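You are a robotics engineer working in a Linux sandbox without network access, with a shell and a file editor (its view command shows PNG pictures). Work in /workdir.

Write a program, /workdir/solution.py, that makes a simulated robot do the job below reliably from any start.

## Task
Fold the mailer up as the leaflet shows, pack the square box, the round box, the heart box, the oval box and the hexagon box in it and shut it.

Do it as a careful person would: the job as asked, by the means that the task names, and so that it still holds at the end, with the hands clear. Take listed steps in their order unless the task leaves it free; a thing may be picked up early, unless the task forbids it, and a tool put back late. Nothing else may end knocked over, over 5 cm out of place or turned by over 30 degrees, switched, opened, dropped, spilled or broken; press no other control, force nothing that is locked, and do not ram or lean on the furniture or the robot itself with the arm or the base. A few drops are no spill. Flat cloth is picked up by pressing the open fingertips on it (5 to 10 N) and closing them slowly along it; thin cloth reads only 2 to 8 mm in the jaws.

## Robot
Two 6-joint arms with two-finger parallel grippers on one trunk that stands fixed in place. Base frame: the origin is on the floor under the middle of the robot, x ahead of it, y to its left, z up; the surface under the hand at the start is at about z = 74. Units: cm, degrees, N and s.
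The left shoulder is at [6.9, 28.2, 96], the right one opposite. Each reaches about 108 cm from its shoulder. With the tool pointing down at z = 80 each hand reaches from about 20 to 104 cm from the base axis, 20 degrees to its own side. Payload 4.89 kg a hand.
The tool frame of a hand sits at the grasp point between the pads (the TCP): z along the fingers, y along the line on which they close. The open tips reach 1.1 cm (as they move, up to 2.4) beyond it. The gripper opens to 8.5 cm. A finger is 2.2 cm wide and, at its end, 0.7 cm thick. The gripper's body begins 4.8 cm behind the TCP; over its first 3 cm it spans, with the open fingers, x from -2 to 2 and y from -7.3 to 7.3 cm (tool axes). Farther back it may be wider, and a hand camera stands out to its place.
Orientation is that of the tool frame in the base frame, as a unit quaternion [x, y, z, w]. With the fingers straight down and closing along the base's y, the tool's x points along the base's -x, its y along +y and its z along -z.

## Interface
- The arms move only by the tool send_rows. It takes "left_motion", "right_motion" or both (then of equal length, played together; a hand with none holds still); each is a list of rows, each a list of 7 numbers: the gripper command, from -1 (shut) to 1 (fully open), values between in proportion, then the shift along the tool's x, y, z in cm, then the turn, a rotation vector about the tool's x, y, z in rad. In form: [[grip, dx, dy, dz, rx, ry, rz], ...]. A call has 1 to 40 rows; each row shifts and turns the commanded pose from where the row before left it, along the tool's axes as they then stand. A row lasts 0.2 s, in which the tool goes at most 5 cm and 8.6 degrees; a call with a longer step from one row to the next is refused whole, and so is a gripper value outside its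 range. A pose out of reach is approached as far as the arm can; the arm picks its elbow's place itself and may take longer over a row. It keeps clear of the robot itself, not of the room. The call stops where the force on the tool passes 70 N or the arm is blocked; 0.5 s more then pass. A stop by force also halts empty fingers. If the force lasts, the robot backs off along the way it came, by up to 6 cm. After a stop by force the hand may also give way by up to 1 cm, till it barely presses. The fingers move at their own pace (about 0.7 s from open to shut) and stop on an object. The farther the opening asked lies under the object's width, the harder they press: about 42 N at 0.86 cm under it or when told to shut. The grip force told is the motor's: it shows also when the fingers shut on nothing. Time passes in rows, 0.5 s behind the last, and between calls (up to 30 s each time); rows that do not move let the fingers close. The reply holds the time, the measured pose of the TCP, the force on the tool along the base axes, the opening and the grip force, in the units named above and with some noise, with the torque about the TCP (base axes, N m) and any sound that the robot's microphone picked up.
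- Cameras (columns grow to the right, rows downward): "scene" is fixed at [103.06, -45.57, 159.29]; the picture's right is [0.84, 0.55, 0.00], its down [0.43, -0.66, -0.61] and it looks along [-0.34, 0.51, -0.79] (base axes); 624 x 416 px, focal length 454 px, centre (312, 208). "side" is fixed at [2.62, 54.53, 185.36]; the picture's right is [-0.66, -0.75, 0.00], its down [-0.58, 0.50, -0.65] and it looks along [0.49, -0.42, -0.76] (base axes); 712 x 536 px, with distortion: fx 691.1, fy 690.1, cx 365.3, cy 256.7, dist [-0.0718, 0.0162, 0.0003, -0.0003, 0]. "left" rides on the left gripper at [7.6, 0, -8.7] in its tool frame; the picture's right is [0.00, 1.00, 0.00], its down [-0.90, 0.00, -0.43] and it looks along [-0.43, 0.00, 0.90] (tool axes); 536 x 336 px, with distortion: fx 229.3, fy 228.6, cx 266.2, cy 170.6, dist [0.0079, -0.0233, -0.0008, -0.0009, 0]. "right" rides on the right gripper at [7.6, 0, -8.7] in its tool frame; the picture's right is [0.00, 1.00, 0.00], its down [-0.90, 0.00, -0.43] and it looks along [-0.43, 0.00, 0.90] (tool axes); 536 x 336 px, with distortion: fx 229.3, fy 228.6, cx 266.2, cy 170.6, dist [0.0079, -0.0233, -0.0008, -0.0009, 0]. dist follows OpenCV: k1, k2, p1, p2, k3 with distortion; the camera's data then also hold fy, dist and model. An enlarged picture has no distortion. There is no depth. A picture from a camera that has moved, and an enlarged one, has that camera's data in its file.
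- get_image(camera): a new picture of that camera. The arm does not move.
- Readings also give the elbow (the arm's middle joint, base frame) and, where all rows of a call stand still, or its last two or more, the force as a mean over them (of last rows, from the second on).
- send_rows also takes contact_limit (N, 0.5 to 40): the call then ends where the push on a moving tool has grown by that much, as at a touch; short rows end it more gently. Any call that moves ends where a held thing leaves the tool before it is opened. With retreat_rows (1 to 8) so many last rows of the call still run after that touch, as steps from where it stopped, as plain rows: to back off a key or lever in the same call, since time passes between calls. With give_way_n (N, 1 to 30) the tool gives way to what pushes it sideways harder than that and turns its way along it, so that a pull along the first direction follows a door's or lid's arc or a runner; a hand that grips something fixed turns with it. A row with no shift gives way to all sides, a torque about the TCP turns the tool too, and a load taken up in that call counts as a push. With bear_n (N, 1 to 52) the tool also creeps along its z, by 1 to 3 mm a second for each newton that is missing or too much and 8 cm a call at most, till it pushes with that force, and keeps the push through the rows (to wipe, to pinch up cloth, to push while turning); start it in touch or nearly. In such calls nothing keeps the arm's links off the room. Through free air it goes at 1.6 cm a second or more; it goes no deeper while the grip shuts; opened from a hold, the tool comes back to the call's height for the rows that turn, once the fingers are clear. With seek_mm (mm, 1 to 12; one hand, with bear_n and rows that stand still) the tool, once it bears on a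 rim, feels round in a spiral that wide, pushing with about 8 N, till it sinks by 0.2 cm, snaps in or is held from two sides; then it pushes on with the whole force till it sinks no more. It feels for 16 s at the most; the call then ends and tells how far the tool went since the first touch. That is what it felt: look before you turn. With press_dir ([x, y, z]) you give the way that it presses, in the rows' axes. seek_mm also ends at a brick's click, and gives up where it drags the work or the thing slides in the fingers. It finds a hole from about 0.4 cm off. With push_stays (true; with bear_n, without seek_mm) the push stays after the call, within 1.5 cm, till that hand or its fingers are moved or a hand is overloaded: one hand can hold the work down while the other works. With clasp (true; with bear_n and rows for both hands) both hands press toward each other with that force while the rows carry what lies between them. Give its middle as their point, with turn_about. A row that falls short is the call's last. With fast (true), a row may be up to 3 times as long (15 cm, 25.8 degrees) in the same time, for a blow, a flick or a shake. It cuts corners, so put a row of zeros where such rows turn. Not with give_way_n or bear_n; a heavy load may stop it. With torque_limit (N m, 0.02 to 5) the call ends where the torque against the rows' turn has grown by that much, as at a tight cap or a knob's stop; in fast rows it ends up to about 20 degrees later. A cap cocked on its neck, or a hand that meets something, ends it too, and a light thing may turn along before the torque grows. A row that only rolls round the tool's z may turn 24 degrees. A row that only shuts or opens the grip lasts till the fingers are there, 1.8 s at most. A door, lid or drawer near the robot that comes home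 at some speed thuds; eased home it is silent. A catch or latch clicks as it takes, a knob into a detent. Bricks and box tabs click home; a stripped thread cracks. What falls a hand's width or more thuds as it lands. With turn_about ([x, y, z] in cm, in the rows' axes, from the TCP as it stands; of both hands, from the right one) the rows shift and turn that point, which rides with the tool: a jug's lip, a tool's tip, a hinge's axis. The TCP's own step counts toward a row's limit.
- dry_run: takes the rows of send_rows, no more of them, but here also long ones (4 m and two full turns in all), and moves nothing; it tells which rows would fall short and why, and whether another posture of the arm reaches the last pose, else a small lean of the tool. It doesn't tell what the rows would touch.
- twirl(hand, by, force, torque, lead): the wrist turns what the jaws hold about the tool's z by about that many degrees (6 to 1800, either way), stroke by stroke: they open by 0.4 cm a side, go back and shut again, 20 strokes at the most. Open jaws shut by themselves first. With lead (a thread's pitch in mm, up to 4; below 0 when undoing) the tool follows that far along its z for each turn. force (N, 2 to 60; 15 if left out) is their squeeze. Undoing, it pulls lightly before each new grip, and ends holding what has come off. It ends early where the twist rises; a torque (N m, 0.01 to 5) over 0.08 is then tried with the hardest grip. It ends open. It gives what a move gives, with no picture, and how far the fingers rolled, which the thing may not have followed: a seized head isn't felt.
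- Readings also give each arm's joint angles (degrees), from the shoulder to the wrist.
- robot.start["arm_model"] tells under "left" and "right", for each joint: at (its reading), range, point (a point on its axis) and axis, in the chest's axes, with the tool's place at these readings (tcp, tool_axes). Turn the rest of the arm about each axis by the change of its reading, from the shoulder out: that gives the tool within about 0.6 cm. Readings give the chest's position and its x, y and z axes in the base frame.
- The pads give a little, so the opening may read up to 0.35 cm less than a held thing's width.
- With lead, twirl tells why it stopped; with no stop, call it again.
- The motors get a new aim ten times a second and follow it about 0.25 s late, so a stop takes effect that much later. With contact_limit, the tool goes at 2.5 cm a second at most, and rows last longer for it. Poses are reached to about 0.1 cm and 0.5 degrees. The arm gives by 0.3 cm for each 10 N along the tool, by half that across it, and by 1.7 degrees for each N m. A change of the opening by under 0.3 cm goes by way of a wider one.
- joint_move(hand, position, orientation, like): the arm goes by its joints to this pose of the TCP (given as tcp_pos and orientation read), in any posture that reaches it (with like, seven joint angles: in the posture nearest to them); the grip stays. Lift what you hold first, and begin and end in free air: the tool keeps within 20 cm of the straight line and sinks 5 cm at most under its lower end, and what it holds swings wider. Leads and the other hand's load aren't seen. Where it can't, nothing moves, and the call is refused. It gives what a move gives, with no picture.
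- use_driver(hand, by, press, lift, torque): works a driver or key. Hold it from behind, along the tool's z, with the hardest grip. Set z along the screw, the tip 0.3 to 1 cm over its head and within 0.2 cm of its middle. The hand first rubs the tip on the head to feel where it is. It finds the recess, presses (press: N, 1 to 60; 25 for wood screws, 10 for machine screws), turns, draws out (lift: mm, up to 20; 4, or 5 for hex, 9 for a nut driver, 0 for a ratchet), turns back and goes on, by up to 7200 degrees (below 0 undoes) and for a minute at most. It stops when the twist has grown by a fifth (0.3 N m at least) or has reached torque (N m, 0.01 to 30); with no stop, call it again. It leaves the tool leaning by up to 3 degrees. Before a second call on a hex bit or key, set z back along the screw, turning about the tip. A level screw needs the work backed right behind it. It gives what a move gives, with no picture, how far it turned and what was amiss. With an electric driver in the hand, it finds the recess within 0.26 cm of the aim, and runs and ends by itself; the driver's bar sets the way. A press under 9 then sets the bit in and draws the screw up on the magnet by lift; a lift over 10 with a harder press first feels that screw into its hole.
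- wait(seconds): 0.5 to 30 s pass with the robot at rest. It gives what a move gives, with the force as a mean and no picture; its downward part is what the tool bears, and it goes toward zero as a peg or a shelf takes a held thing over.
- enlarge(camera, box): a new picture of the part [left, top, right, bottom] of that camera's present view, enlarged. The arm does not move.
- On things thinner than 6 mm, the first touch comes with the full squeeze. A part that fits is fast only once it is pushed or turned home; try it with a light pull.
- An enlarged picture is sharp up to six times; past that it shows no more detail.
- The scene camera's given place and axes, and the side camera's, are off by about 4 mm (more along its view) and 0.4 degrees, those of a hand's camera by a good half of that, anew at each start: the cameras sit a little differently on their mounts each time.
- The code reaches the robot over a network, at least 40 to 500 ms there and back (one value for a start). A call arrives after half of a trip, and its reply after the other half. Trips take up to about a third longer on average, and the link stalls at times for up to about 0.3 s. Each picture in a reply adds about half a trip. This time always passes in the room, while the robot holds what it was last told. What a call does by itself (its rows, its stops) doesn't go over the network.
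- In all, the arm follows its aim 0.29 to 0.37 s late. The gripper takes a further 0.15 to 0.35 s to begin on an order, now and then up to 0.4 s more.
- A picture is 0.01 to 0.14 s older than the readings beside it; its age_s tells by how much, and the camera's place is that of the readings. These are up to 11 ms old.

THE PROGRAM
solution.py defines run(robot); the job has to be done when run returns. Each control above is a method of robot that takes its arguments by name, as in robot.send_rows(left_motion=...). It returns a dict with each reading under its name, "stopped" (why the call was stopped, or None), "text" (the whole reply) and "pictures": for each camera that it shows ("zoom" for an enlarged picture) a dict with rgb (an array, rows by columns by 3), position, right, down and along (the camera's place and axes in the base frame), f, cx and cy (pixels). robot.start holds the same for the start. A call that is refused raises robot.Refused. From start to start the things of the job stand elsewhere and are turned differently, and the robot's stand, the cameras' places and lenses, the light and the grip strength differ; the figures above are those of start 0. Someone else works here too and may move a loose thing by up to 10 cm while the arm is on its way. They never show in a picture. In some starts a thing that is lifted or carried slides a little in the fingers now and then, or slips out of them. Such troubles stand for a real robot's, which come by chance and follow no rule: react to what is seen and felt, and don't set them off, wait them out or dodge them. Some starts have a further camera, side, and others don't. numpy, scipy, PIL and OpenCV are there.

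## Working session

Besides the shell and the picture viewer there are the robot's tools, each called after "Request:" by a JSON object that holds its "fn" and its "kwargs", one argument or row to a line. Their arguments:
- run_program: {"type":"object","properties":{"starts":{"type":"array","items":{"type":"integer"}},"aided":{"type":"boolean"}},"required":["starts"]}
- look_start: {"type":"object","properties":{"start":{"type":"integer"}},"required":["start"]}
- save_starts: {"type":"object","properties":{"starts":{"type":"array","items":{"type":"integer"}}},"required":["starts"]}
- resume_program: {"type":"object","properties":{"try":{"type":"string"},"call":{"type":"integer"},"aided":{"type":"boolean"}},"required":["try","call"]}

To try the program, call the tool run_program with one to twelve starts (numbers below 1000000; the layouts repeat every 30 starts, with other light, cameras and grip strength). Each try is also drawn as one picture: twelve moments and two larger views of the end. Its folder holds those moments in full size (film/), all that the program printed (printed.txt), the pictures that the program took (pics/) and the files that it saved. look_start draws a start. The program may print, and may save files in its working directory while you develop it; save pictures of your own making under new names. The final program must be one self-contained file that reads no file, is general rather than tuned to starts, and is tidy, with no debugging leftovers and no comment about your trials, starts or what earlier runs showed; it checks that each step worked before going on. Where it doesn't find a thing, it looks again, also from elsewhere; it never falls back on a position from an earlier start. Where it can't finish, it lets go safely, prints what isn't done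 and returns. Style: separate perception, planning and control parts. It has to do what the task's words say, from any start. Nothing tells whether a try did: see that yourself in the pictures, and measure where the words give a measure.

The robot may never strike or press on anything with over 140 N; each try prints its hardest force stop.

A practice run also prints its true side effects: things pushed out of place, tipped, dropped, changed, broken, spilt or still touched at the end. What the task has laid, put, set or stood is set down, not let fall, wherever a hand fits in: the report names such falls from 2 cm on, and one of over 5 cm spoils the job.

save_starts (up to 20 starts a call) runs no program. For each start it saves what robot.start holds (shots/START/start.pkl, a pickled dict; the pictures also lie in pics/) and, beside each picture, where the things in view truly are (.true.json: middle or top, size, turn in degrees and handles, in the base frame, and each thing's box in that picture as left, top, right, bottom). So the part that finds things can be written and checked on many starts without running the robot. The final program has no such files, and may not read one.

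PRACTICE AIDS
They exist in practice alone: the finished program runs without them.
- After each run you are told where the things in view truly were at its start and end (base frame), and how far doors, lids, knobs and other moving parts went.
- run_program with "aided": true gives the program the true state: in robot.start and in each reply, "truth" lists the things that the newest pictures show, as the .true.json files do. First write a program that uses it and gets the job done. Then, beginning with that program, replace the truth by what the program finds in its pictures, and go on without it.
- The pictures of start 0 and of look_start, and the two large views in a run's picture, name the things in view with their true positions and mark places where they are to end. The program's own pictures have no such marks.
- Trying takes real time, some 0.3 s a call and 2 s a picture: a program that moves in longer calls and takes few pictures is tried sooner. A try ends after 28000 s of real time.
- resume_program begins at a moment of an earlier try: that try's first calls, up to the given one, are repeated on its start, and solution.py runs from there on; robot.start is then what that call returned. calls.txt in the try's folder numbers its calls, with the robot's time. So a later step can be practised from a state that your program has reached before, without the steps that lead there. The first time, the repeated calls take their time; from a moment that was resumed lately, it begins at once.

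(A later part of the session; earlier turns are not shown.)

```bash
cd /workdir; cat src/c_planning.py src/d_control.py
```

```text
# =============================================================================
# Planning
# =============================================================================

HANDS = ('left', 'right')
SIDE = {'left': 1, 'right': -1}
SHUT, OPEN = 0., 8.5
TIP = 2.39          # how far the shut fingertips reach beyond the TCP
FINGER = 1.1        # half the width of a finger

# What is left out of a pose stays as it was.
Pose = namedtuple('Pose', 'place axes opening', defaults=(None, None, None))
Grasp = namedtuple('Grasp', 'hand pose width box closing')
Posture = namedtuple('Posture', 'stretch bearing roll wrist')

# Place of each box in the mailer, and the direction in which the jaws hold it there.
CELLS = {
    'square box': (5.6, -2.4, Y), 'oval box': (0, -2.6, Y), 'round box': (-5.6, -2.4, Y),
    'heart box': (0.6, 3.2, X), 'hexagon box': (-5.2, 2.9, X),
}
FREE_CELL = (4.8, 4.4)


def tip_length(opening):
    """The fingers swing on links, so their tips draw back as they open."""
    return TIP + 5.715 * (np.sqrt(1 - (opening / 11.43 - 0.105) ** 2) - cosd(6))


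def heading(direction):
    return np.degrees(np.arctan2(direction[1], direction[0]))


def tool_axes(camera, lean=0, toward=None):
    """Axes of a tool that points down with its camera on one side and its wrist leaning over."""
    x = unit([*camera[:2], 0])
    tilt = turn(np.cross(Z, x if toward is None else [*toward[:2], 0]), lean)
    return tilt @ np.c_[x, np.cross(-Z, x), -Z]


def raised(pose, height):
    return pose._replace(place=pose.place + height * Z)


class Tool:
    """One way of holding the fingers in a frame, and the point of them that does the work.

    That point is the middle of the tips' lowest edge; with `lead`, of the edge that faces that way.
    """

    def __init__(self, frame, camera, lean=0, toward=None, lead=None):
        self.frame = frame
        self.local_axes = tool_axes(camera, lean, toward)
        x, _, z = (frame.axes @ self.local_axes).T
        self.axes = np.c_[x, np.cross(z, x), z]
        self.contact = np.r_[-np.sign(self.axes[2, :2].round(2)) * (FINGER, 0.75), TIP]
        if lead is not None:
            self.contact[0] = FINGER * np.sign(self.direction(lead)[0])

    def direction(self, local):
        """A direction of the frame in the tool's axes."""
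        return self.frame.axes @ local @ self.axes

    def at(self, point, opening=None, contact=None):
        contact = self.contact if contact is None else contact
        return Pose(self.frame.world(point) - self.axes @ contact, self.axes, opening)

    def point(self, pose):
        return self.frame.local(pose.place + pose.axes @ self.contact)


def arm_base(hand):
    return vec(6, 42 * SIDE[hand], 96)


def posture(hand, pose):
    """How far the arm is stretched at this pose, where it points and how far its last joint is rolled."""
    x, _, z = pose.axes.T
    flange = pose.place - 24.2 * z - arm_base(hand)
    bearing = heading(flange) + SIDE[hand] * np.degrees(np.arcsin(13.4 / np.hypot(*flange[:2])))
    ahead, across = vec(cosd(bearing), sind(bearing), 0), vec(-sind(bearing), cosd(bearing), 0)
    link = unit(np.cross(z, across))
    wrist = flange - 10 * link
    roll = np.degrees(np.arctan2(np.cross(link, x) @ z, -link @ x))
    return Posture(np.hypot(wrist @ ahead, wrist[2]), bearing, roll, wrist + arm_base(hand))


def reachable(hand, pose, stretch=80.4):
    arm = posture(hand, pose)
    return arm.stretch < stretch and abs(arm.roll) < 168


def within_reach(hand, pose):
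    """The pose, drawn toward the arm's base as far as need be."""
    inward = unit((arm_base(hand) - pose.place) * (1, 1, 0))
    while posture(hand, pose).stretch > 79:
        pose = pose._replace(place=pose.place + inward)
    return pose


def route(hand, start, goal, height, table):
    """Poses that lead up to a height, across and down, clear of the leaflet and the wrist's stop."""
    def lifted(pose):
        return raised(pose, max(0, TABLE + height - (pose.place + TIP * pose.axes[:, 2])[2]))

    first, last = lifted(start), lifted(goal)
    middle = (first.place + last.place) / 2
    if table is not None:
        room = table.read(table.leaflet_distance, np.linspace(first.place, last.place, 20))
        if room.min() < min(room[0] - 0.5, room[-1] - 0.5, 10):
            near, far = sorted((first.place, last.place), key=lambda place: place[0])
            middle[:2] = near[0], far[1]
    swing = Rotation.from_matrix(first.axes.T @ last.axes)
    halfway = Rotation.from_rotvec(swing.as_rotvec() / 2).as_matrix()
    rolled = [arm.bearing + arm.roll for arm in (posture(hand, first), posture(hand, last))]
    if abs(rolled[1] - rolled[0]) > 150:
        halfway = halfway @ turn(Z, wrap(heading(-(first.axes @ halfway)[:, 0]) - np.mean(rolled)))
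    return [first, Pose(middle, first.axes @ halfway, goal.opening), last, goal]


def box_footprint(name, box):
    return Frame(*box).world(solid(BOXES[name].outline))


class Obstacles:
    """What stands on the table, as footprints with heights."""

    def __init__(self, table, frame, angles, boxes):
        self.table = table
        walls = table.paint([panel for panel in panel_polygons(frame, angles) if panel[:, 2].max() > TABLE + 1])
        others = table.paint([box_footprint(name, box) for name, box in boxes.items()])
        self.layers = [(table.distance(walls), WALL + CARD), (table.distance(others), 3 + CARD),
                       (table.leaflet_distance, 30)]

    def clearance(self, hand, pose):
        """Smallest gap between these things and the gripper, taken as a set of balls."""
        half, tip = pose.opening / 2, tip_length(pose.opening)
        balls = np.array([
            *[(x, s * (half + 0.4), tip - back, 0.45) for x in (-0.7, 0.7) for s in (-1, 1) for back in (0.4, 2)],
            *[(0, s * (half / 2 + 2.2), -3, 1.2) for s in (-1, 1)],
            *[(0, s * 5.2, -6.4, 2.1) for s in (-1, 1)],
            (8, 0, -9.7, 2.4), (-4, 0, -10, 2.2), (0, 0, -14, 4.4), (0, 0, -24, 4.6)])
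        points = np.r_[balls[:, :3] @ pose.axes.T + pose.place, [posture(hand, pose).wrist]]
        radii, heights = np.r_[balls[:, 3], 5.5], points[:, 2] - TABLE
        gaps = [np.hypot(self.table.read(distance, points), np.maximum(heights - top, 0)) - radii
                for distance, top in self.layers]
        return min(np.min(gaps), (heights - radii)[8:].min())


def make_grasp(hand, name, box, grip, closing, lean, margin):
    shape = BOXES[name]
    axes = tool_axes((-sind(closing), cosd(closing)), lean)
    pads = Frame(*box).world([*grip.point, max(shape.height - 0.9, 1.7 + 0.5 * abs(sind(lean)))])
    across = box_footprint(name, box) @ axes[:, 1]
    pose = Pose(pads - axes[:, 2] * (tip_length(grip.width) - 1), axes, np.ptp(across) + margin)
    return Grasp(hand, pose, grip.width, box, closing)


def carried(grasp, place, spin):
    """The pose at which the held box stands at a place, spun by an angle."""
    rotation = turn(Z, spin)
    offset = grasp.pose.place - Frame(*grasp.box).origin
    return Pose(place + rotation @ offset, rotation @ grasp.pose.axes, grasp.width + 0.7)


def ranked_grasps(name, box, obstacles, leans, skews=(0,)):
    """The grasps that the arms can make, the best first."""
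    shape, found = BOXES[name], []
    for hand, grip, flip, lean, skew in product(HANDS, shape.grips, (0, 180), leans, skews):
        for margin in (2.2, 1.0):
            grasp = make_grasp(hand, name, box, grip, box[2] + grip.angle + flip + skew, lean, margin)
            if not reachable(hand, grasp.pose, 81.2):
                break
            arm, gap = posture(hand, grasp.pose), obstacles.clearance(hand, grasp.pose)
            if gap > -0.2:
                found.append((abs(lean) / 10 + abs(skew) / 8 + abs(arm.roll) / 150 - margin - 4 * min(gap, 0.8)
                              + arm.stretch / 20 + 2 * max(arm.stretch - 79.5, 0), grasp))
            if gap > 0.8:
                break
    return [grasp for _, grasp in sorted(found, key=lambda item: item[0])]


def cell_pose(grasp, name, frame, obstacles):
    """The pose that puts the held box in its cell, if there is one."""
    x, y, closing = CELLS[name]
    poses = [carried(grasp, frame.world([x, y, CARD]), heading(frame.axes @ closing) + flip - grasp.closing)
             for flip in (0, 180)]
    poses = [pose for pose in poses
             if reachable(grasp.hand, pose) and obstacles.clearance(grasp.hand, pose) > -0.5]
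    return min(poses, key=lambda pose: abs(posture(grasp.hand, pose).roll), default=None)


def parking_pose(grasp, table, keep_clear, boxes, obstacles):
    """The pose that sets the held box down on a free spot close by, well within the arm's reach."""
    base = arm_base(grasp.hand)[:2]
    reach = np.linalg.norm(table.xy - base, axis=-1)
    free = (table.distance(~table.top) > 3) & (table.distance(keep_clear) > 7.5) & (reach < 84)
    free &= table.leaflet_distance > 10
    for box in boxes.values():
        free &= np.linalg.norm(table.xy - box[:2], axis=-1) > 9
    spots = table.xy[::3, ::3][free[::3, ::3]]
    for spot in sorted(spots, key=lambda spot: np.linalg.norm(spot - grasp.box[:2])):
        pose = carried(grasp, vec(*spot, TABLE), heading(spot - base) - heading(grasp.box[:2] - base))
        if reachable(grasp.hand, pose) and obstacles.clearance(grasp.hand, pose) > 0.4:
            return pose
    return None


def work_place(table, frame):
    """Where both arms reach all round the mailer; its near side juts out over the table's edge."""
    return frame.at((min(table.edge + 9.5, 75), 8.5 if frame.mirrored else -8.5, 0))


def cage(frame, diagonal, z=0., gap=0.):
    """Poses of the front and the lid hand with a fingertip in each of two opposite corners of the blank."""
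    poses = []
    for across, along, (x, y) in ((diagonal, -1, (8.82, -12.2)), (-diagonal, 1, (LID_X, 23.7))):
        tool = Tool(frame, -X, 6 * (across > 0), lead=-across * X)
        poses.append(tool.at((across * (x + gap), y + along * (0.75 + gap), z), SHUT))
    return poses


def swept_area(table, start, goal):
    """What the mailer and the fingers in its corners pass over on the way."""
    hull = solid([(-12, -15), (12, -15), (11.5, 26), (-11.5, 26)])
    frames = [start.at(pose) for pose in np.linspace(start.pose, goal.pose, 12)]
    return table.paint([polygon for frame in frames for polygon in [frame.world(hull), *panel_polygons(frame)]])


# =============================================================================
# Control
# =============================================================================

class Hitch(Failure):
    """Something went amiss that a new look and a new try may mend."""


class Arms:
    """Turns poses into rows, and keeps track of the poses that the robot was told."""

    MAX_ROWS = 40

    def __init__(self, robot):
        self.robot = robot
        self.reading = robot.start
        self.aims = {hand: self.measured(hand) for hand in HANDS}
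        self.clicks = 0
        self.carrying = None    # the grasp, while a box is in a hand

    def measured(self, hand):
        axes = Rotation.from_quat(self.reading[hand + '_orientation']).as_matrix()
        return Pose(vec(*self.reading[hand + '_tcp_pos']), axes, self.reading[hand + '_opening'])

    def force(self, hand):
        return vec(*self.reading[hand + '_wrist_force'])

    def resync(self, hand):
        self.aims[hand] = self.measured(hand)._replace(opening=self.aims[hand].opening)

    def _interpolate(self, hand, way, step, swing):
        poses, last = [], self.aims[hand]
        for pose in way:
            pose = Pose(*(old if new is None else new for old, new in zip(last, pose)))
            shift = pose.place - last.place
            rotation = Rotation.from_matrix(last.axes.T @ pose.axes).as_rotvec(degrees=True)
            count = int(np.ceil(max(np.linalg.norm(shift) / step, np.linalg.norm(rotation) / swing, 0.1) - 1e-6))
            for part in np.arange(1, count + 1) / count:
                axes = last.axes @ Rotation.from_rotvec(rotation * part, degrees=True).as_matrix()
                poses.append(Pose(last.place + shift * part, axes, pose.opening))
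            last = pose
        return poses

    def _row(self, hand, pose):
        last, self.aims[hand] = self.aims[hand], pose
        row = np.r_[np.clip(2 * pose.opening / OPEN - 1, -1, 1), (pose.place - last.place) @ last.axes,
                    Rotation.from_matrix(last.axes.T @ pose.axes).as_rotvec()]
        return row.round(7).tolist()

    def move(self, ways, step=4., swing=8., rest=0, touch=None):
        """Lead hands through their poses; True if a touch ended it."""
        paths = {hand: self._interpolate(hand, way, step, swing) for hand, way in ways.items()}
        count = max(map(len, paths.values())) + rest
        options = {'contact_limit': touch} if touch else {}
        for first in range(0, count, self.MAX_ROWS):
            span = range(first, min(first + self.MAX_ROWS, count))
            rows = {hand + '_motion': [self._row(hand, path[min(i, len(path) - 1)]) for i in span]
                    for hand, path in paths.items()}
            self.reading = self.robot.send_rows(**rows, **options)
            self.clicks += sum(line.count('click') for line in self.reading['text'].splitlines()
                               if line.startswith('heard'))
            stopped = self.reading['stopped']
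            if not stopped:
                continue
            told = {hand: paths.get(hand, [self.aims[hand]]) for hand in HANDS}
            for hand in HANDS:
                self.resync(hand)
            if 'held thing' in stopped and not self.carrying:
                # Only card has sprung out of the jaws: both hands take up again what they were doing.
                done = first + int(re.search(r'row (\d+)', stopped)[1])
                return self.move({hand: path[min(done, len(path) - 1):] for hand, path in told.items()},
                                 step, swing, rest, touch)
            if touch and 'held thing' not in stopped:
                return True
            raise Hitch(stopped)
        for hand in ways:
            lag = np.linalg.norm(self.measured(hand).place - self.aims[hand].place)
            if lag > 1.2 + np.linalg.norm(self.force(hand)) / 12:
                self.resync(hand)
                raise Hitch(f'the {hand} hand fell short of its aim')
        return False


class Hand:
    """One gripper with its camera."""

    def __init__(self, arms, name):
        self.arms, self.name = arms, name
        self.camera = Camera(name)
        self.table = None

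    @property
    def aim(self):
        return self.arms.aims[self.name]

    @property
    def pose(self):
        return self.arms.measured(self.name)

    @property
    def force(self):
        return self.arms.force(self.name)

    def move(self, *way, **options):
        return self.arms.move({self.name: way}, **options)

    def route(self, goal, height=9):
        return route(self.name, self.aim, goal, height, self.table)

    def travel(self, goal, height=9, **options):
        return self.move(*self.route(goal, height), **options)

    def jaws(self, opening):
        return self.move(Pose(opening=opening))

    def pause(self, seconds):
        self.move(Pose(), rest=int(5 * seconds))

    def trim(self):
        """In free air, take out what the tool lacks of its aim."""
        goal = self.aim
        self.move(Pose(), rest=1)
        self.arms.resync(self.name)
        self.move(goal, rest=1)

    def lower(self, pose):
        """Come down gently where nothing should be in the way."""
        if self.move(pose, step=0.5, touch=7):
            raise Hitch('something is in the way of the fingers')

    def press(self, tool, spot, force):
        """Hold the card down at a spot, with no push to any side."""
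        self.travel(tool.at((*spot, 6), SHUT))
        self.lower(tool.at((*spot, 1.3)))
        self.move(tool.at((*spot, CARD - force / 50)), step=0.7, rest=2)
        for _ in range(4):
            excess = self.force - force * Z
            if abs(excess[2]) < 0.15 * force and np.hypot(*excess[:2]) < 4:
                break
            self.move(Pose(self.aim.place + excess / (50, 50, 33)), rest=2)

    def look(self):
        picture = self.arms.robot.get_image(camera=self.name)['pictures'][self.name]
        return View(self.camera, picture, self.pose.opening > OPEN - 0.3)


def travel_together(goals, height=9):
    arms = next(iter(goals)).arms
    arms.move({hand.name: hand.route(goal, height) for hand, goal in goals.items()}, rest=1)


def pry(hand, tool, hinge, outward, depth, push, angle):
    """Lift a flat panel by the friction of a fingertip on its edge, which leaves a gap under it."""
    def at(r, z):
        return tool.at(hinge + outward * r + Z * z, SHUT)

    def felt():
        return hand.force @ tool.frame.axes @ outward, hand.force[2], tool.point(hand.pose)[2]

    hand.travel(at(depth + 0.7, 5))
    hand.lower(at(depth + 0.7, 1))
    for push in push + np.arange(3) * 2:
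        r, z = depth + 0.7, -0.2
        for _ in range(3):
            hand.move(at(r, z), step=0.5, rest=2)
            _, down, height = felt()
            if down > 3.5 or height < -0.25:
                break
            z -= (6 - down) / 30
        r = depth - 0.3
        for _ in range(6):
            hand.move(at(r, z), step=0.4, rest=2)
            inward, down, height = felt()
            if abs(inward - push) < 2.5 and down < 5.5 and (down > 1.5 or height < -0.1):
                break
            r += np.clip((inward - push) / 28, -0.4, 0.4)
            z += np.clip((down - 4) / 30, -0.15, 0.15) * (height > -0.25)
        arm = depth - 0.5
        hand.move(*[at(r - arm + arm * cosd(a), z + arm * sind(a)) for a in np.linspace(0, angle + 4, 8)[1:]],
                  step=0.7, rest=2)
        caught = felt()[0] > 3
        hand.move(at(depth + 0.5, arm * sind(angle)), at(depth + 0.5, 0.2), step=1.5)
        if caught:
            return
    raise Hitch('the edge of the card slips off the fingertip')


def fold(hand, tool, hinge, outward, depth, angle, seconds):
    """Slide under a raised panel, bend it over to an angle and hold it there, so that the crease sets."""
    def at(r, z):
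        return tool.at(hinge + outward * (r - 0.2) + Z * z, SHUT)

    def on_face(a):
        return at((depth - 0.8) * cosd(a) + 0.15 * sind(a), 0.15 + (depth - 0.8) * sind(a) - 0.15 * cosd(a))

    ramp = ((22, 0.2), (35, 0.27 * depth), (45, 0.44 * depth), (55, 0.58 * depth), (70, 0.68 * depth))
    hand.move(*[at(depth * cosd(a) + 0.15 * sind(a), z) for a, z in ramp],
              *map(on_face, np.linspace(90, angle, int(abs(angle - 90) / 8) + 2)), step=0.6)
    hand.pause(seconds + 0.5)
    hand.move(*map(on_face, np.linspace(angle, 90, 4)), at(0.6 * depth, depth - 0.6),
              at(0.6 * depth + 0.5, depth + 2), step=1.5)
```

```bash
cd /workdir; cat src/e_job.py; cat dev/shim.py; cat mk.py; cat sub.py
```

```text
# =============================================================================
# The job
# =============================================================================

ENDS = {'near': -1, 'far': 1}
SIDES = [end + ' side' for end in ENDS]
EARS = [f'{end} {row} ear' for row in ('front', 'back') for end in ENDS]
WINGS = [end + ' wing' for end in ENDS]
TOWARD_ROBOT = -X

# After a hitch, the hinges that a step moves are measured anew.
Step = namedtuple('Step', 'title action hinges')


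class Job:
    """The steps of the job, and what is known so far of the things on the table."""

    def __init__(self, robot):
        self.arms = Arms(robot)
        self.hands = {name: Hand(self.arms, name) for name in HANDS}
        self.table = None
        self.frame = None       # of the mailer
        self.angles = {}        # of its creases; 0 if not named
        self.boxes = {}         # x, y and turn of each box
        self.packed = []

    @property
    def lid_hand(self):
        return self.hands['right' if self.frame.mirrored else 'left']

    @property
    def front_hand(self):
        return self.hands['left' if self.frame.mirrored else 'right']

    def tool(self, *args, **kwargs):
        return Tool(self.frame, *args, **kwargs)

    def rest_pose(self, hand):
        return Pose(vec(62, 42 * SIDE[hand.name], TABLE + 26), tool_axes(TOWARD_ROBOT), OPEN)

    def withdraw(self, *hands):
        travel_together({hand: self.rest_pose(hand) for hand in hands or self.hands.values()}, height=20)

    # ---- looking ------------------------------------------------------------

    def view_from(self, hand, place, camera=TOWARD_ROBOT):
        hand.travel(within_reach(hand.name, Pose(vec(*place), tool_axes(camera), OPEN)), rest=1)
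        return hand.look()

    def overviews(self):
        """Views of the whole table, a few at a time, from ever other places."""
        for x, y, z in ((70, 28, 40), (80, 38, 32), (60, 18, 45)):
            views = []
            for hand in self.hands.values():
                self.withdraw(*(other for other in self.hands.values() if other is not hand))
                views += [self.view_from(hand, (x, across * SIDE[hand.name], TABLE + z)) for across in (y, y - 24)]
            yield views

    def note_boxes(self, views, least=0.6):
        for name in BOXES:
            score, box = max((find_box(view, name, self.table) for view in views), key=lambda found: found[0])
            known = self.boxes.get(name)
            if score > least and (known is None or np.linalg.norm(box[:2] - known[:2]) > 1.5):
                self.boxes[name] = box

    def survey(self):
        views = []
        for more in self.overviews():
            views += more
            self.table = TableMap(views)
            self.frame = self.table.find_mailer({})
            if self.frame is not None:
                self.note_boxes(views, 0.45)
                if len(self.boxes) == len(BOXES):
                    break
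        if self.frame is None:
            raise Failure('the mailer is not to be seen')
        self.frame = fit_mailer(views, self.frame, {})[0]
        self.table.mark_leaflet(self.frame)
        for hand in self.hands.values():
            hand.table = self.table
        self.calibrate()

    def calibrate(self):
        """Learn how the hand cameras sit from views of the flat blank from several sides."""
        middle, views = self.frame.world(BLANK_MIDDLE), []
        for hand in reversed(self.hands.values()):
            side = SIDE[hand.name]
            for camera, offset in (((-1, 0), (1, 0, 24)), ((0, side), (-2, 6 * side, 22)),
                                   ((-1, side), (-2, 12 * side, 18))):
                views.append(self.view_from(hand, middle + offset, camera))
            self.withdraw(hand)
        self.frame, _, share = fit_mailer(views, self.frame, {}, calibrate=True)
        if share < 0.8:
            for hand in self.hands.values():
                hand.camera.mount[:] = 0
            raise Hitch('the mailer is not where it was')

    def look_pose(self, hand, shy=0):
        """From here a hand sees the mailer; with `shy`, from farther out, beside the other hand."""
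        y, camera = (-5 - shy, -Y) if hand is self.front_hand else (21 + shy / 2, Y)
        return within_reach(hand.name, self.tool(camera).at((0, y, 19), OPEN))

    def fit(self, views, hinges=()):
        """Update the mailer's frame and these hinges; False if it isn't where it was."""
        frame, angles, share = fit_mailer(views, self.frame, self.angles)
        if hinges:
            frame = frame if share > 0.35 else self.frame
            for name in hinges:
                angles = rough_angles(views, frame, angles, name)
            frame, angles, share = fit_mailer(views, frame, angles, hinges)
        if share < 0.5:
            return False
        self.frame, self.angles = frame, angles
        return True

    def inspect(self, hinges=()):
        """Look at the mailer with both hands, and search for it if it has gone."""
        searches = self.overviews()
        while True:
            hands = self.front_hand, self.lid_hand
            travel_together({hand: self.look_pose(hand) for hand in hands})
            views = [hand.look() for hand in hands]
            if self.fit(views, hinges):
                self.note_boxes(views)
                return
            views = next(searches, None)
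            if views is None:
                raise Failure('the mailer is not to be seen')
            self.withdraw()
            frame = TableMap(views).find_mailer(self.angles) or self.frame
            self.frame = fit_mailer(views, frame, self.angles)[0]
            self.note_boxes(views)

    def clamp(self, holder, spot, force, lean=25, toward=None):
        """Hold the mailer down with one hand and make sure with the other that it lies as thought."""
        looker = self.lid_hand if holder is self.front_hand else self.front_hand
        looker.travel(self.look_pose(looker, shy=7))
        toward = toward or (0, 1 if holder is self.lid_hand else -1)
        holder.press(self.tool(toward, lean), spot, force)
        before, view = self.frame, looker.look()
        if not self.fit([view]) or np.any(np.abs(self.frame.pose - before.pose) > (1, 1, 4)):
            raise Hitch('the mailer has moved')
        self.note_boxes([view])
        if self.boxes_near(self.table.paint(panel_polygons(self.frame, self.angles)), 5):
            raise Hitch('a box is in the way')

    # ---- making room --------------------------------------------------------

    def boxes_near(self, area, distance):
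        room = self.table.distance(area)
        return [name for name, box in self.boxes.items()
                if name not in self.packed and self.table.read(room, box) < distance]

    def settle(self):
        """Have the mailer lie at the work place, with no box close to it."""
        for _ in range(8):
            goal = work_place(self.table, self.frame)
            miss = goal.pose - self.frame.pose
            in_place = np.all(np.abs(miss) < ((2.5, 3, 8) if self.packed else (1.2, 2, 4)))
            swept = swept_area(self.table, self.frame, self.frame if in_place else goal)
            final = self.table.paint(panel_polygons(self.frame if in_place else goal, self.angles))
            crowd = set() if in_place else set(self.boxes_near(swept, 4.7))
            if self.angles.get('flap', 0) < 60:
                crowd.update(self.boxes_near(final, 5.8))
            if in_place and not crowd:
                return
            for name in sorted(crowd):
                self.move_box(name, swept)
            if not crowd:
                flat = max(self.angles.get(name, 0) for name in SIDES) < 60
                (self.slide_blank if flat else self.slide_tray)(goal)
                self.frame = goal
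            self.inspect()
        raise Failure('the mailer does not get to the work place')

    def slide_blank(self, goal):
        """Slide the flat blank over the table, caged between two fingertips."""
        hands = self.front_hand, self.lid_hand
        diagonal = min((-1, 1), key=lambda diagonal: max(
            posture(hand.name, pose).stretch for hand, pose in zip(hands, cage(self.frame, diagonal))))

        def move(frames, z, gap, **options):
            ways = zip(*(cage(frame, diagonal, z, gap) for frame in frames))
            return self.arms.move({hand.name: way for hand, way in zip(hands, ways)}, **options)

        travel_together(dict(zip(hands, cage(self.frame, diagonal, 5, 0.7))))
        if move([self.frame], 0.8, 0.7, step=0.5, touch=7):
            raise Hitch('something is in the way of the fingers')
        move([self.frame], -0.3, 0.7, step=0.4, rest=1)
        move([self.frame], -0.3, -0.1, step=0.3)
        move(map(goal.at, np.linspace(self.frame.pose, goal.pose, 12)), -0.3, -0.1, step=0.7, swing=2)
        move([goal], -0.1, 0.6, step=0.3)
        move([goal], 8, 0.6)

    def slide_tray(self, goal):
        """Slide the mailer by a side that stands."""
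        hand, across = self.front_hand, -1 if self.angles['near side'] > 60 else 1

        def pinch(frame, z, opening=None):
            return Tool(frame, -Y).at((across * (FLOOR_X + 0.15), 0, z), opening)

        hand.travel(pinch(self.frame, 7, 2.5))
        hand.lower(pinch(self.frame, 2.9))
        hand.jaws(SHUT)
        hand.move(*[pinch(goal.at(pose), 2.9) for pose in np.linspace(self.frame.pose, goal.pose, 6)], step=1)
        hand.jaws(1.5)
        hand.move(pinch(goal, 9))

    # ---- folding ------------------------------------------------------------

    def raise_sides(self):
        hand = self.front_hand
        self.clamp(self.lid_hand, (0, 5.5), 40)
        for name, outward in zip(SIDES, (-X, X)):
            if self.angles.get(name, 0) < 70:
                hinge = FLOOR_X * outward
                if self.angles.get(name, 0) < 15:
                    pry(hand, self.tool(TOWARD_ROBOT, 8, -Y, lead=-outward), hinge + 2 * Y, outward, 4.1, 14, 42)
                else:
                    hand.travel(self.tool(TOWARD_ROBOT, lead=-outward).at(hinge + 4.8 * outward + 0.5 * Z, SHUT))
                fold(hand, self.tool(TOWARD_ROBOT, 30, -Y, lead=-outward), hinge, outward, 4.1, 160, 8)
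                self.angles[name] = 88
                self.angles.update({name.replace('side', row + ' ear'): -20 for row in ('front', 'back')})
        self.inspect(SIDES + EARS)
        if min(self.angles[name] for name in SIDES) < 70:
            raise Hitch('a side does not stand')

    def fold_ear(self, hand, across, along):
        """Swing the ear at one corner round its upright crease."""
        tool, hinge = self.tool(along * Y, 15), vec(9.65 * across, 6.85 * along, 1.9)

        def at(angle, offset=0):
            length = vec(-across * sind(angle), along * cosd(angle), 0)
            normal = vec(across * cosd(angle), along * sind(angle), 0)
            contact = np.r_[-np.clip(3 * tool.direction(normal)[:2], -1, 1) * (FINGER, 0.85), TIP]
            return tool.at(hinge + 3.7 * length + 0.15 * normal + offset, SHUT, contact)

        hand.travel(at(-55, 4 * Z))
        hand.lower(at(-55))
        hand.move(*map(at, np.linspace(-50, 140, 20)), step=1, rest=20)
        hand.move(*map(at, np.linspace(140, 65, 5)), at(65, 7 * Z), step=1.5)

    def fold_ears(self):
        for row, along, hand, holder, spot, force in (
                ('front', -1, self.front_hand, self.lid_hand, (0, 3), 25),
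                ('back', 1, self.lid_hand, self.front_hand, (0, -3), 25)):
            names = {f'{end} {row} ear': across for end, across in ENDS.items()}
            if min(self.angles.get(name, 0) for name in names) < 55:
                self.clamp(holder, spot, force)
            for name, across in names.items():
                if self.angles.get(name, 0) < 55:
                    self.fold_ear(hand, across, along)
                    self.angles[name] = 80
        self.inspect(SIDES + EARS)
        if min(self.angles[name] for name in EARS) < 55:
            raise Hitch('an ear is not folded in')

    def crease_inner_wall(self):
        """Break the double crease while the front wall still lies flat, so that it rolls over later."""
        hand = self.front_hand
        self.clamp(self.lid_hand, (0, -8.3), 40, lean=35)
        pry(hand, self.tool(-Y, 2, lead=Y), ROLL_Y * Y, -Y, 4.3, 16, 48)

        def at(r, z, lean):
            return self.tool(-Y, lean, lead=Y).at((0, ROLL_Y - r, z))

        hand.move(at(4.2, 0.15, 3), at(3.8, 0.3, 8), at(3, 0.9, 20), at(2, 1.8, 25), at(0.7, 2.9, 25),
                  step=0.5, rest=10)
        hand.move(at(2.2, 2.2, 20), at(5, 2, 0), at(5, 9, 0), step=1.5)
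        self.angles.update(FRONT_CREASED)

    def straighten_sides(self):
        hand = self.front_hand
        for outward in (-X, X):
            tool = self.tool(TOWARD_ROBOT, 30, -Y, lead=-outward)
            outside, inside = (tool.at(reach * outward + (0, -1, 2.8), SHUT) for reach in (11, 9))
            hand.travel(outside)
            hand.move(inside, step=0.5, rest=4)
            hand.move(outside)

    def raise_front_wall(self):
        hand = self.front_hand

        def at(r, z, lean):
            return self.tool(-Y, lean, lead=Y).at((0, -FLOOR_Y - r, z), SHUT)

        def round_foot(angle, r):
            return at(r * cosd(angle), r * sind(angle), 25)

        def round_top(angle):
            return at(0.15 * cosd(angle) - 3.1 * sind(angle), 4.25 + 3.1 * cosd(angle) + 0.15 * sind(angle),
                      25 - angle / 6)

        hand.travel(at(9.45, 1, 0))
        hand.move(at(7.2, 1.1, 25), round_foot(20, 7), round_foot(35, 6.9), step=0.5)
        hand.move(*[round_foot(angle, 6.9) for angle in (45, 60, 75)], round_foot(89, 7), step=0.7, rest=2)
        hand.move(*map(round_top, (15, 30, 45, 60, 70)), step=0.7, rest=15)
        hand.move(round_top(30), round_foot(75, 7.3), round_foot(55, 9), round_foot(50, 14), step=1.5)
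        self.angles.update(FRONT_RAISED)

    def roll_front_wall(self):
        """Come down astride the wall and pinch it, which brings its tabs over their slots."""
        hand = self.front_hand

        def astride(y, z, lean, gap, toward=-Y):
            tool = self.tool(TOWARD_ROBOT, lean, toward)
            return tool.at((-5.5, y, z), None, vec(0, -tool.direction(Y)[1].round() * gap / 2, tip_length(gap)))

        hand.travel(astride(-16, 9, 45, 3.4)._replace(opening=3.4))
        hand.move(astride(-14, 4.2, 45, 3.4))
        hand.move(*[astride(y, z, lean, 3.4) for y, z, lean in (
            (-10, 4.2, 45), (-7.5, 3.7, 45), (-7.4, 3.4, 30), (-7.35, 3, 15), (-7.35, 2.3, 0))],
            step=0.4, swing=2.5, rest=2)
        self.angles.update(FRONT_SPRUNG)
        hand.move(astride(-7.7, 2.3, 0, 3.4))
        hand.jaws(2.5)
        hand.move(astride(-7.35, 1.2, 15, 2.5, TOWARD_ROBOT), step=0.4, swing=3, rest=2)
        hand.move(astride(-7.35, 1.1, 15, 1.6, TOWARD_ROBOT))
< truncated lines 322-476 >
...      hand.move(start, step=1.5)
        hand.move(*route(hand.name, start, goal._replace(opening=SHUT), 0, self.table), step=3, rest=1)
        if hand.pose.opening < 2:
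            raise Hitch('the box has slipped out of the fingers')

    def set_down(self, hand, goal):
        hand.move(raised(goal, -0.4)._replace(opening=None), step=0.3, touch=4)
        if hand.pose.place[2] > goal.place[2] + 1.4:
            raise Hitch('the box does not go all the way down')
        hand.jaws(hand.pose.opening + 0.9)
        self.arms.carrying = None
        hand.move(raised(hand.aim, 7), step=1.5)

    def pack_box(self, name):
        for _ in range(3):
            if self.move_box(name):
                break
        else:
            raise Failure(f'the {name} cannot be brought within reach of the mailer')
        hand = min(self.hands.values(), key=lambda hand: np.linalg.norm(hand.aim.place - self.frame.origin))
        view = self.view_from(hand, self.frame.world((3, 2, 22)))
        if not self.fit([view]):
            raise Hitch('the mailer has moved')
        score, box = find_box(view, name, self.table, CARD)
        if score < 0.5 or np.linalg.norm(self.frame.local([*box[:2], 0])[:2] - CELLS[name][:2]) > 1.0:
            raise Hitch(f'the {name} does not stand in its place')
        self.boxes[name] = box
        self.packed.append(name)

    # ---- shutting -----------------------------------------------------------

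    def raise_back_wall(self):
        """Lift the lid by its near wing until the back wall stands, and let the crease set."""
        hand = self.lid_hand
        self.clamp(self.front_hand, FREE_CELL, 40, lean=30, toward=(0.4, -1))

        def pinch(y, z, lean, opening=None):
            axes = turn(X, -lean) @ turn(Y, 5) @ tool_axes(-Y)
            x, _, along = (self.frame.axes @ axes).T
            return Pose(self.frame.world((-8.5, y, z)) - (TIP - 1) * along, np.c_[x, np.cross(along, x), along], opening)

        def lifted(wall, lid):
            y = FLOOR_Y + WALL * cosd(wall) + 3.63 * cosd(lid) - 2.25 * sind(lid)
            z = CARD / 2 + WALL * sind(wall) + 3.63 * sind(lid) + 2.25 * cosd(lid)
            return pinch(y, z, 43 - lid)

        hand.travel(pinch(18, 10, 43, 2.5))
        hand.move(pinch(16.6, 6.5, 43))
        hand.lower(pinch(14.9, 2.4, 43))
        hand.jaws(SHUT)
        if not 0.1 < hand.pose.opening < 0.7:
            raise Hitch('the wing is not in the jaws')
        self.angles['back wall'] = 44
        hand.move(*[lifted(angle, 0.62 * angle) for angle in np.arange(8, 97, 8)], step=0.5, swing=4, rest=40)
        hand.move(*[lifted(angle, 58) for angle in (80, 65, 50)], step=1, rest=2)
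        hand.jaws(2.5)
        hand.pause(0.5)
        self.arms.resync(hand.name)
        self.front_hand.travel(self.look_pose(self.front_hand, shy=7))
        hand.move(*[Pose(hand.aim.place + self.frame.axes @ offset) for offset in ((0, -2.5, 4), (-6, 0, 14))])
        hand.travel(self.tool(TOWARD_ROBOT).at((-14, 18, 26), SHUT), height=20)

    def shut_lid(self):
        """Push the lid over.  A fingertip on the front wall holds the mailer and guides the flap in."""
        guide, hand = self.front_hand, self.lid_hand
        if not self.fit([guide.look()], ['back wall']):
            raise Hitch('the mailer has moved')
        guide_tool, tool = self.tool(-Y, 12, lead=Y), self.tool(Y, 35, lead=-Y)
        guide.travel(guide_tool.at((0, -6.3, 5.6), SHUT))
        guide.trim()
        guide.move(guide_tool.at((0, -6.3, 4.1)), step=0.5, rest=2)

        def behind(foot, r, angle, gap=0.15):
            point = (0, FLOOR_Y + r * cosd(angle) + gap * sind(angle), foot + r * sind(angle) - gap * cosd(angle))
            return tool.at(point, SHUT)

        def on_wall(angle, r=9.5):
            return behind(CARD / 2, WALL + r, angle)

        def on_lid(angle, gap=0.15):
            return behind(CARD / 2 + WALL, 9.5, angle, gap)

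        hand.travel(tool.at((0, 27, 22), SHUT), height=20)
        hand.move(on_wall(25, 13), rest=2)
        hand.move(on_wall(36, 12.5), on_wall(50, 11.5), *map(on_wall, (65, 78, 90)),
                  *map(on_lid, range(98, 151, 8)), step=1, rest=2)
        for angle in (156, 161, 165, 169):
            hand.move(on_lid(angle), step=0.7, rest=2)
        guide.move(guide_tool.at((0, -6.3, 4.9)), guide_tool.at((0, -7.5, 5)), guide_tool.at((0, -14, 10)), step=1.5)
        hand.move(*map(on_lid, (173, 177, 180)), on_lid(180, -0.2), step=0.4, rest=2)
        self.arms.robot.wait(seconds=30)
        hand.move(on_lid(175), on_lid(165), step=0.3, rest=2)
        hand.move(tool.at((0, 12, 22)), step=2)
        self.angles.update({'back wall': 87, 'lid': 89, 'flap': 89})

    # ---- the whole ----------------------------------------------------------

    def steps(self):
        yield Step('find the things', self.survey, None)
        yield Step('raise the sides', self.raise_sides, SIDES + EARS)
        yield Step('fold the ears in', self.fold_ears, SIDES + EARS)
        yield Step('fold the front wall over', self.fold_front, ['front wall'])
        yield Step('fold the wings and the flap', self.fold_tuck, WINGS + ['flap'])
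        for name in BOXES:
            yield Step(f'pack the {name}', partial(self.pack_box, name), [])
        yield Step('raise the back wall', self.raise_back_wall, ['back wall'])
        yield Step('shut the lid', self.shut_lid, ['back wall', 'lid'])

    def let_go(self):
        """Put down what is held, and lift both hands out of the work."""
        grasp = self.arms.carrying
        if grasp is not None:
            hand = self.hands[grasp.hand]
            hand.pause(0.5)
            with suppress(Hitch):
                if hand.pose.opening > 2:
                    self.carry(hand, raised(grasp.pose, 5.4))
                    self.set_down(hand, grasp.pose)
            self.arms.carrying = None
        for hand in sorted(self.hands.values(), key=lambda hand: hand.force[2]):
            with suppress(Hitch):
                if 0.1 < hand.pose.opening < 5:
                    hand.jaws(hand.pose.opening + 1.5)
                hand.move(raised(hand.aim, max(0, TABLE + 13 - hand.aim.place[2])), step=1.5, rest=2)
            self.arms.resync(hand.name)

    def persist(self, step, tries=5):
        for attempt in range(tries):
            try:
                if attempt:
                    self.let_go()
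                if step.hinges is not None:
                    if attempt:
                        self.inspect(step.hinges)
                    self.settle()
                return step.action()
            except Hitch as hitch:
                print(f'{step.title}: {hitch}')
        raise Failure(f'no success in {tries} tries')


def run(robot):
    job = Job(robot)
    steps = list(job.steps())
    try:
        while steps:
            job.persist(steps[0])
            steps.pop(0)
    except (Failure, robot.Refused) as failure:
        print(f'Stopped: {failure}.  Not done: {", ".join(step.title for step in steps)}.')
        job.let_go()
    with suppress(Hitch):
        job.withdraw()


# ---------------- dev shim ----------------
import pickle, base64, zlib, time, traceback, builtins, copy
np.set_printoptions(precision=2, suppress=True, linewidth=220)
class DEV: n=0; truth=None; log=None; job=None; rows=[]; looks=[]; stage=''; t=0
def log(*a): builtins.print(*a, file=DEV.log, flush=True)
def say(*a): builtins.print(*a); log(*a)
def print(*a): say(f'  !! [{DEV.n}]', *a)
def short(n): return ''.join(w[0] for w in n.split()[1:])
def tstate(T):
    j=DEV.job; out=' '.join(sorted(short(t['name'])+'='+str(round(t['now'])) for t in T if 'now' in t))
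    for t in T:
        if t['name']=='mailer' and j.frame is not None:
            out+=f" dM={np.array(t['centre'][:2])-j.frame.pose[:2]} {(t['yaw']-j.frame.pose[2]+90)%180-90:.1f}"
    return out
class Spy:
    def __init__(s,r): s.r=r; s.start=r.start; s.Refused=r.Refused
    def __getattr__(s,k):
        def f(**kw):
            DEV.n+=1; r=getattr(s.r,k)(**kw); DEV.t=r.get('t',DEV.t)
            if r.get('truth'): DEV.truth=r['truth']
            if k=='get_image':
                DEV.pic=r['pictures'][kw['camera']]
            if k=='send_rows':
                j=DEV.job; fr=j.frame or Frame(0,0,0)
                msg=[l[:240] for l in r['text'].split('\n') if not l.startswith(('left_','right_','t:','chest','left joints allow','right joints allow'))]
                for h in HANDS:
                    if h+'_motion' in kw or (VERBOSE>1 and np.linalg.norm(r[h+'_wrist_force'])>3) or np.linalg.norm(vec(*r[h+'_tcp_pos'])-DEV.last.get(h,0))>.25:
                        p=DEV.last[h]=vec(*r[h+'_tcp_pos']); log(f"[{DEV.n}] {r['t']:.0f} {h[0]}{len(kw.get(h+'_motion',[]))} p={fr.local(p)} e={(p-j.arms.aims[h].place)@fr.axes} F={vec(*r[h+'_wrist_force'])@fr.axes} o={r[h+'_opening']}",*msg)
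                if msg and not all(('held thing' in m or 'click' in m or 'contact_limit' in m or 'touch' in m or 'as was asked' in m) for m in msg): builtins.print(f'  [{DEV.n}]',*msg)
                if DEV.watch: watch()
                DEV.rows.append((DEV.n,DEV.stage,DEV.buf)); DEV.buf=[]
            return r
        return f
DEV.buf=[]; DEV.last={}; DEV.watch=None
def watch():
    r=DEV.job.arms.robot.r; T={}
    for cam in ('scene','side','left','right'):
        if cam not in DEV.cams: continue
        T.update({t['name']:t for t in r.get_image(camera=cam).get('truth') or []}); DEV.n+=1
        got={short(k):t for k,t in T.items() if 'now' in t}
        if all(w in got for w in DEV.watch): break
    m=T.get('mailer'); fr=DEV.job.frame
    log('        W',' '.join(f"{w}={got[w]['now']:.0f}" for w in DEV.watch if w in got),*([fr.local(m['centre']),round((m['yaw']-fr.pose[2]+90)%180-90,1)] if m else []))
def zoom(p,half=8,cam='scene'):
    c=DEV.cams[cam]; q=(DEV.job.frame.world(p)-c['position'])@np.array([c['right'],c['down'],c['along']]).T; u,v,h=q[0]/q[2]*c['f']+c['cx'],q[1]/q[2]*c['f']+c['cy'],half/q[2]*c['f']
    DEV.job.arms.robot.enlarge(camera=cam,box=[int(u-h),int(v-h*.7),int(u+h),int(v+h*.7)])
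_row=Arms._row
def row(s,h,p): DEV.buf.append((h,tuple(p))); return _row(s,h,p)
Arms._row=row
_look=Hand.look
def look(s):
    v=_look(s); j=DEV.job; p=dict(DEV.pic); p['rgb']=cv2.imencode('.png',np.asarray(p['rgb']))[1].tobytes(); v.n=DEV.n
    DEV.looks.append(dict(n=DEV.n,stage=DEV.stage,hand=s.name,pic=p,open=s.pose.opening>8.2,truth=DEV.truth,mount=s.camera.mount.copy(),gain=s.camera.gain,
        frame=None if j.frame is None else (j.frame.pose.copy(),j.frame.mirrored),angles=dict(j.angles)))
    v.truth=DEV.truth or []
    return v
Hand.look=look
_fm=fit_mailer
def fit_mailer(views,frame,angles,free=(),**kw):
    f,a,q=_fm(views,frame,angles,free,**kw); j=DEV.job; old=j.frame; j.frame=f
    T=list({t['name']:t for v in views for t in v.truth}.values())
    log(f'   FIT {[v.n for v in views]} q={q:.2f} {f.pose} d={f.pose-frame.pose}',{k:round(float(a[k])) for k in free},'|',tstate(T)); j.frame=old
    return f,a,q
_mm=mismatch
def mismatch(*a):
    r=_mm(*a); log(f'   MISMATCH {r:.3f}'); return r
_fb=find_box
def find_box(view,name,*a):
    r=_fb(view,name,*a); t={t['name']:t for t in view.truth}.get(name)
    if r[1] is not None and r[0]>.4: log(f'   BOX {view.n} {name} {r[0]:.2f} {r[1]}',*([r[1][:2]-t['centre'][:2],round((r[1][2]-t['yaw'])%BOXES[name].period),t['tilt']] if t else []))
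    return r
def save(name):
    j=DEV.job; r,rd=j.arms.robot,j.arms.reading; j.arms.robot=j.arms.reading=None
    def plain(o):
        if isinstance(o,(Pose,Grasp)): return ('#'+type(o).__name__,[plain(x) for x in o])
        if isinstance(o,Frame): return ('#Frame',[*o.pose,o.mirrored])
        return o
    st=dict(n=DEV.n,aims={h:plain(a) for h,a in j.arms.aims.items()},cams={h:(x.camera.gain,x.camera.mount) for h,x in j.hands.items()},
        job={k:plain(v) for k,v in j.__dict__.items() if k not in('arms','hands','table')},
        table=None if j.table is None else dict(top=j.table.top,edge=j.table.edge,leaflet=j.table.leaflet_distance==0))
    j.arms.robot,j.arms.reading=r,rd
    pickle.dump(st,open(f'ck_{name}.pkl','wb'))
def load(j,st):
    def full(o):
        if isinstance(o,tuple) and o and isinstance(o[0],str) and o[0][0]=='#': return globals()[o[0][1:]](*[full(x) for x in o[1]])
        return o
    DEV.n=st['n']; j.arms.aims={h:full(a) for h,a in st['aims'].items()}
    j.__dict__.update({k:full(v) for k,v in st['job'].items()})
    t=TableMap.__new__(TableMap); t.xy=np.stack(np.indices(t.SIZE),-1)*t.CELL+t.CORNER; t.top=st['table']['top']; t.edge=st['table']['edge']; t.leaflet_distance=t.distance(st['table']['leaflet']); j.table=t
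    for h,x in j.hands.items(): x.camera.gain,x.camera.mount=st['cams'][h]; x.table=t
def run(robot):
    DEV.log=open('log.txt','w'); spy=Spy(robot); job=DEV.job=Job(spy); steps=list(job.steps()); i0=0; t0=time.process_time()
    DEV.cams=robot.start.get('pictures') or {}
    if 'scene' not in DEV.cams and 'EXP' in globals(): DEV.cams=dict.fromkeys(HANDS)|robot.get_image(camera='scene')['pictures']; DEV.n+=1
    if STATE: load(job,pickle.loads(zlib.decompress(base64.b64decode(STATE)))); i0=FROM
    try:
        for i,step in list(enumerate(steps))[i0:]:
            title=step.title
            save(i); DEV.stage=title; log(f'==== {i} {title} (call {DEV.n})')
            job.persist(step,**({'tries':TRIES} if TRIES else {}))
            if VERBOSE or i==len(steps)-1: say(f'{i} {title}: call {DEV.n} t={DEV.t:.0f}',tstate(DEV.truth or []))
            if i==UNTIL: save(i+1); break
        else: job.withdraw()
    except Exception as e:
        say('FAILED in',DEV.stage,'call',DEV.n,repr(e) if isinstance(e,Failure) else traceback.format_exc()[-900:])
    finally:
        pickle.dump(dict(rows=DEV.rows,looks=DEV.looks),open('dev.pkl','wb')); say('cpu',round(time.process_time()-t0),'t',DEV.t)
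"""mk.py [final] | [until=N] [from=RUN:STEP] [tries=N] [v=1]"""
import sys,base64,pickle,glob,zlib
o=dict(a.split('=') for a in sys.argv[1:] if '=' in a)
src=''.join(open(f).read() for f in sorted(glob.glob('src/[a-z]_*.py')))
if 'final' not in sys.argv:
    st='';fr=0
    if 'from' in o:
        r,fr=o['from'].split(':'); d=glob.glob(f'runs/{r}*')[0]; b=open(f'{d}/ck_{fr}.pkl','rb').read(); st=base64.b64encode(zlib.compress(b)).decode()
        print('resume',d[5:],'call',pickle.loads(b)['n'])
    src+=open('dev/shim.py').read()+f"\nSTATE={st!r}\nFROM={fr}\nUNTIL={o.get('until',-1)}\nTRIES={o.get('tries',0)}\nVERBOSE={o.get('v',0)}\n"
if 'exp' in o: src+=open(o['exp']).read()
compile(src,'s','exec'); open('solution.py','w').write(src)
def sub(f,a,b,n=1):
    s=open(f).read(); assert s.count(a)>=1,(f,a); open(f,'w').write(s.replace(a,b,n))
def between(f,a,b,new):
    s=open(f).read(); i=s.index(a); j=s.index(b,i) if b else len(s); open(f,'w').write(s[:i]+new+s[j:])
M,P,L,C,J,S='src/a_model.py','src/b_perception.py','src/c_planning.py','src/d_control.py','src/e_job.py','dev/shim.py'
```

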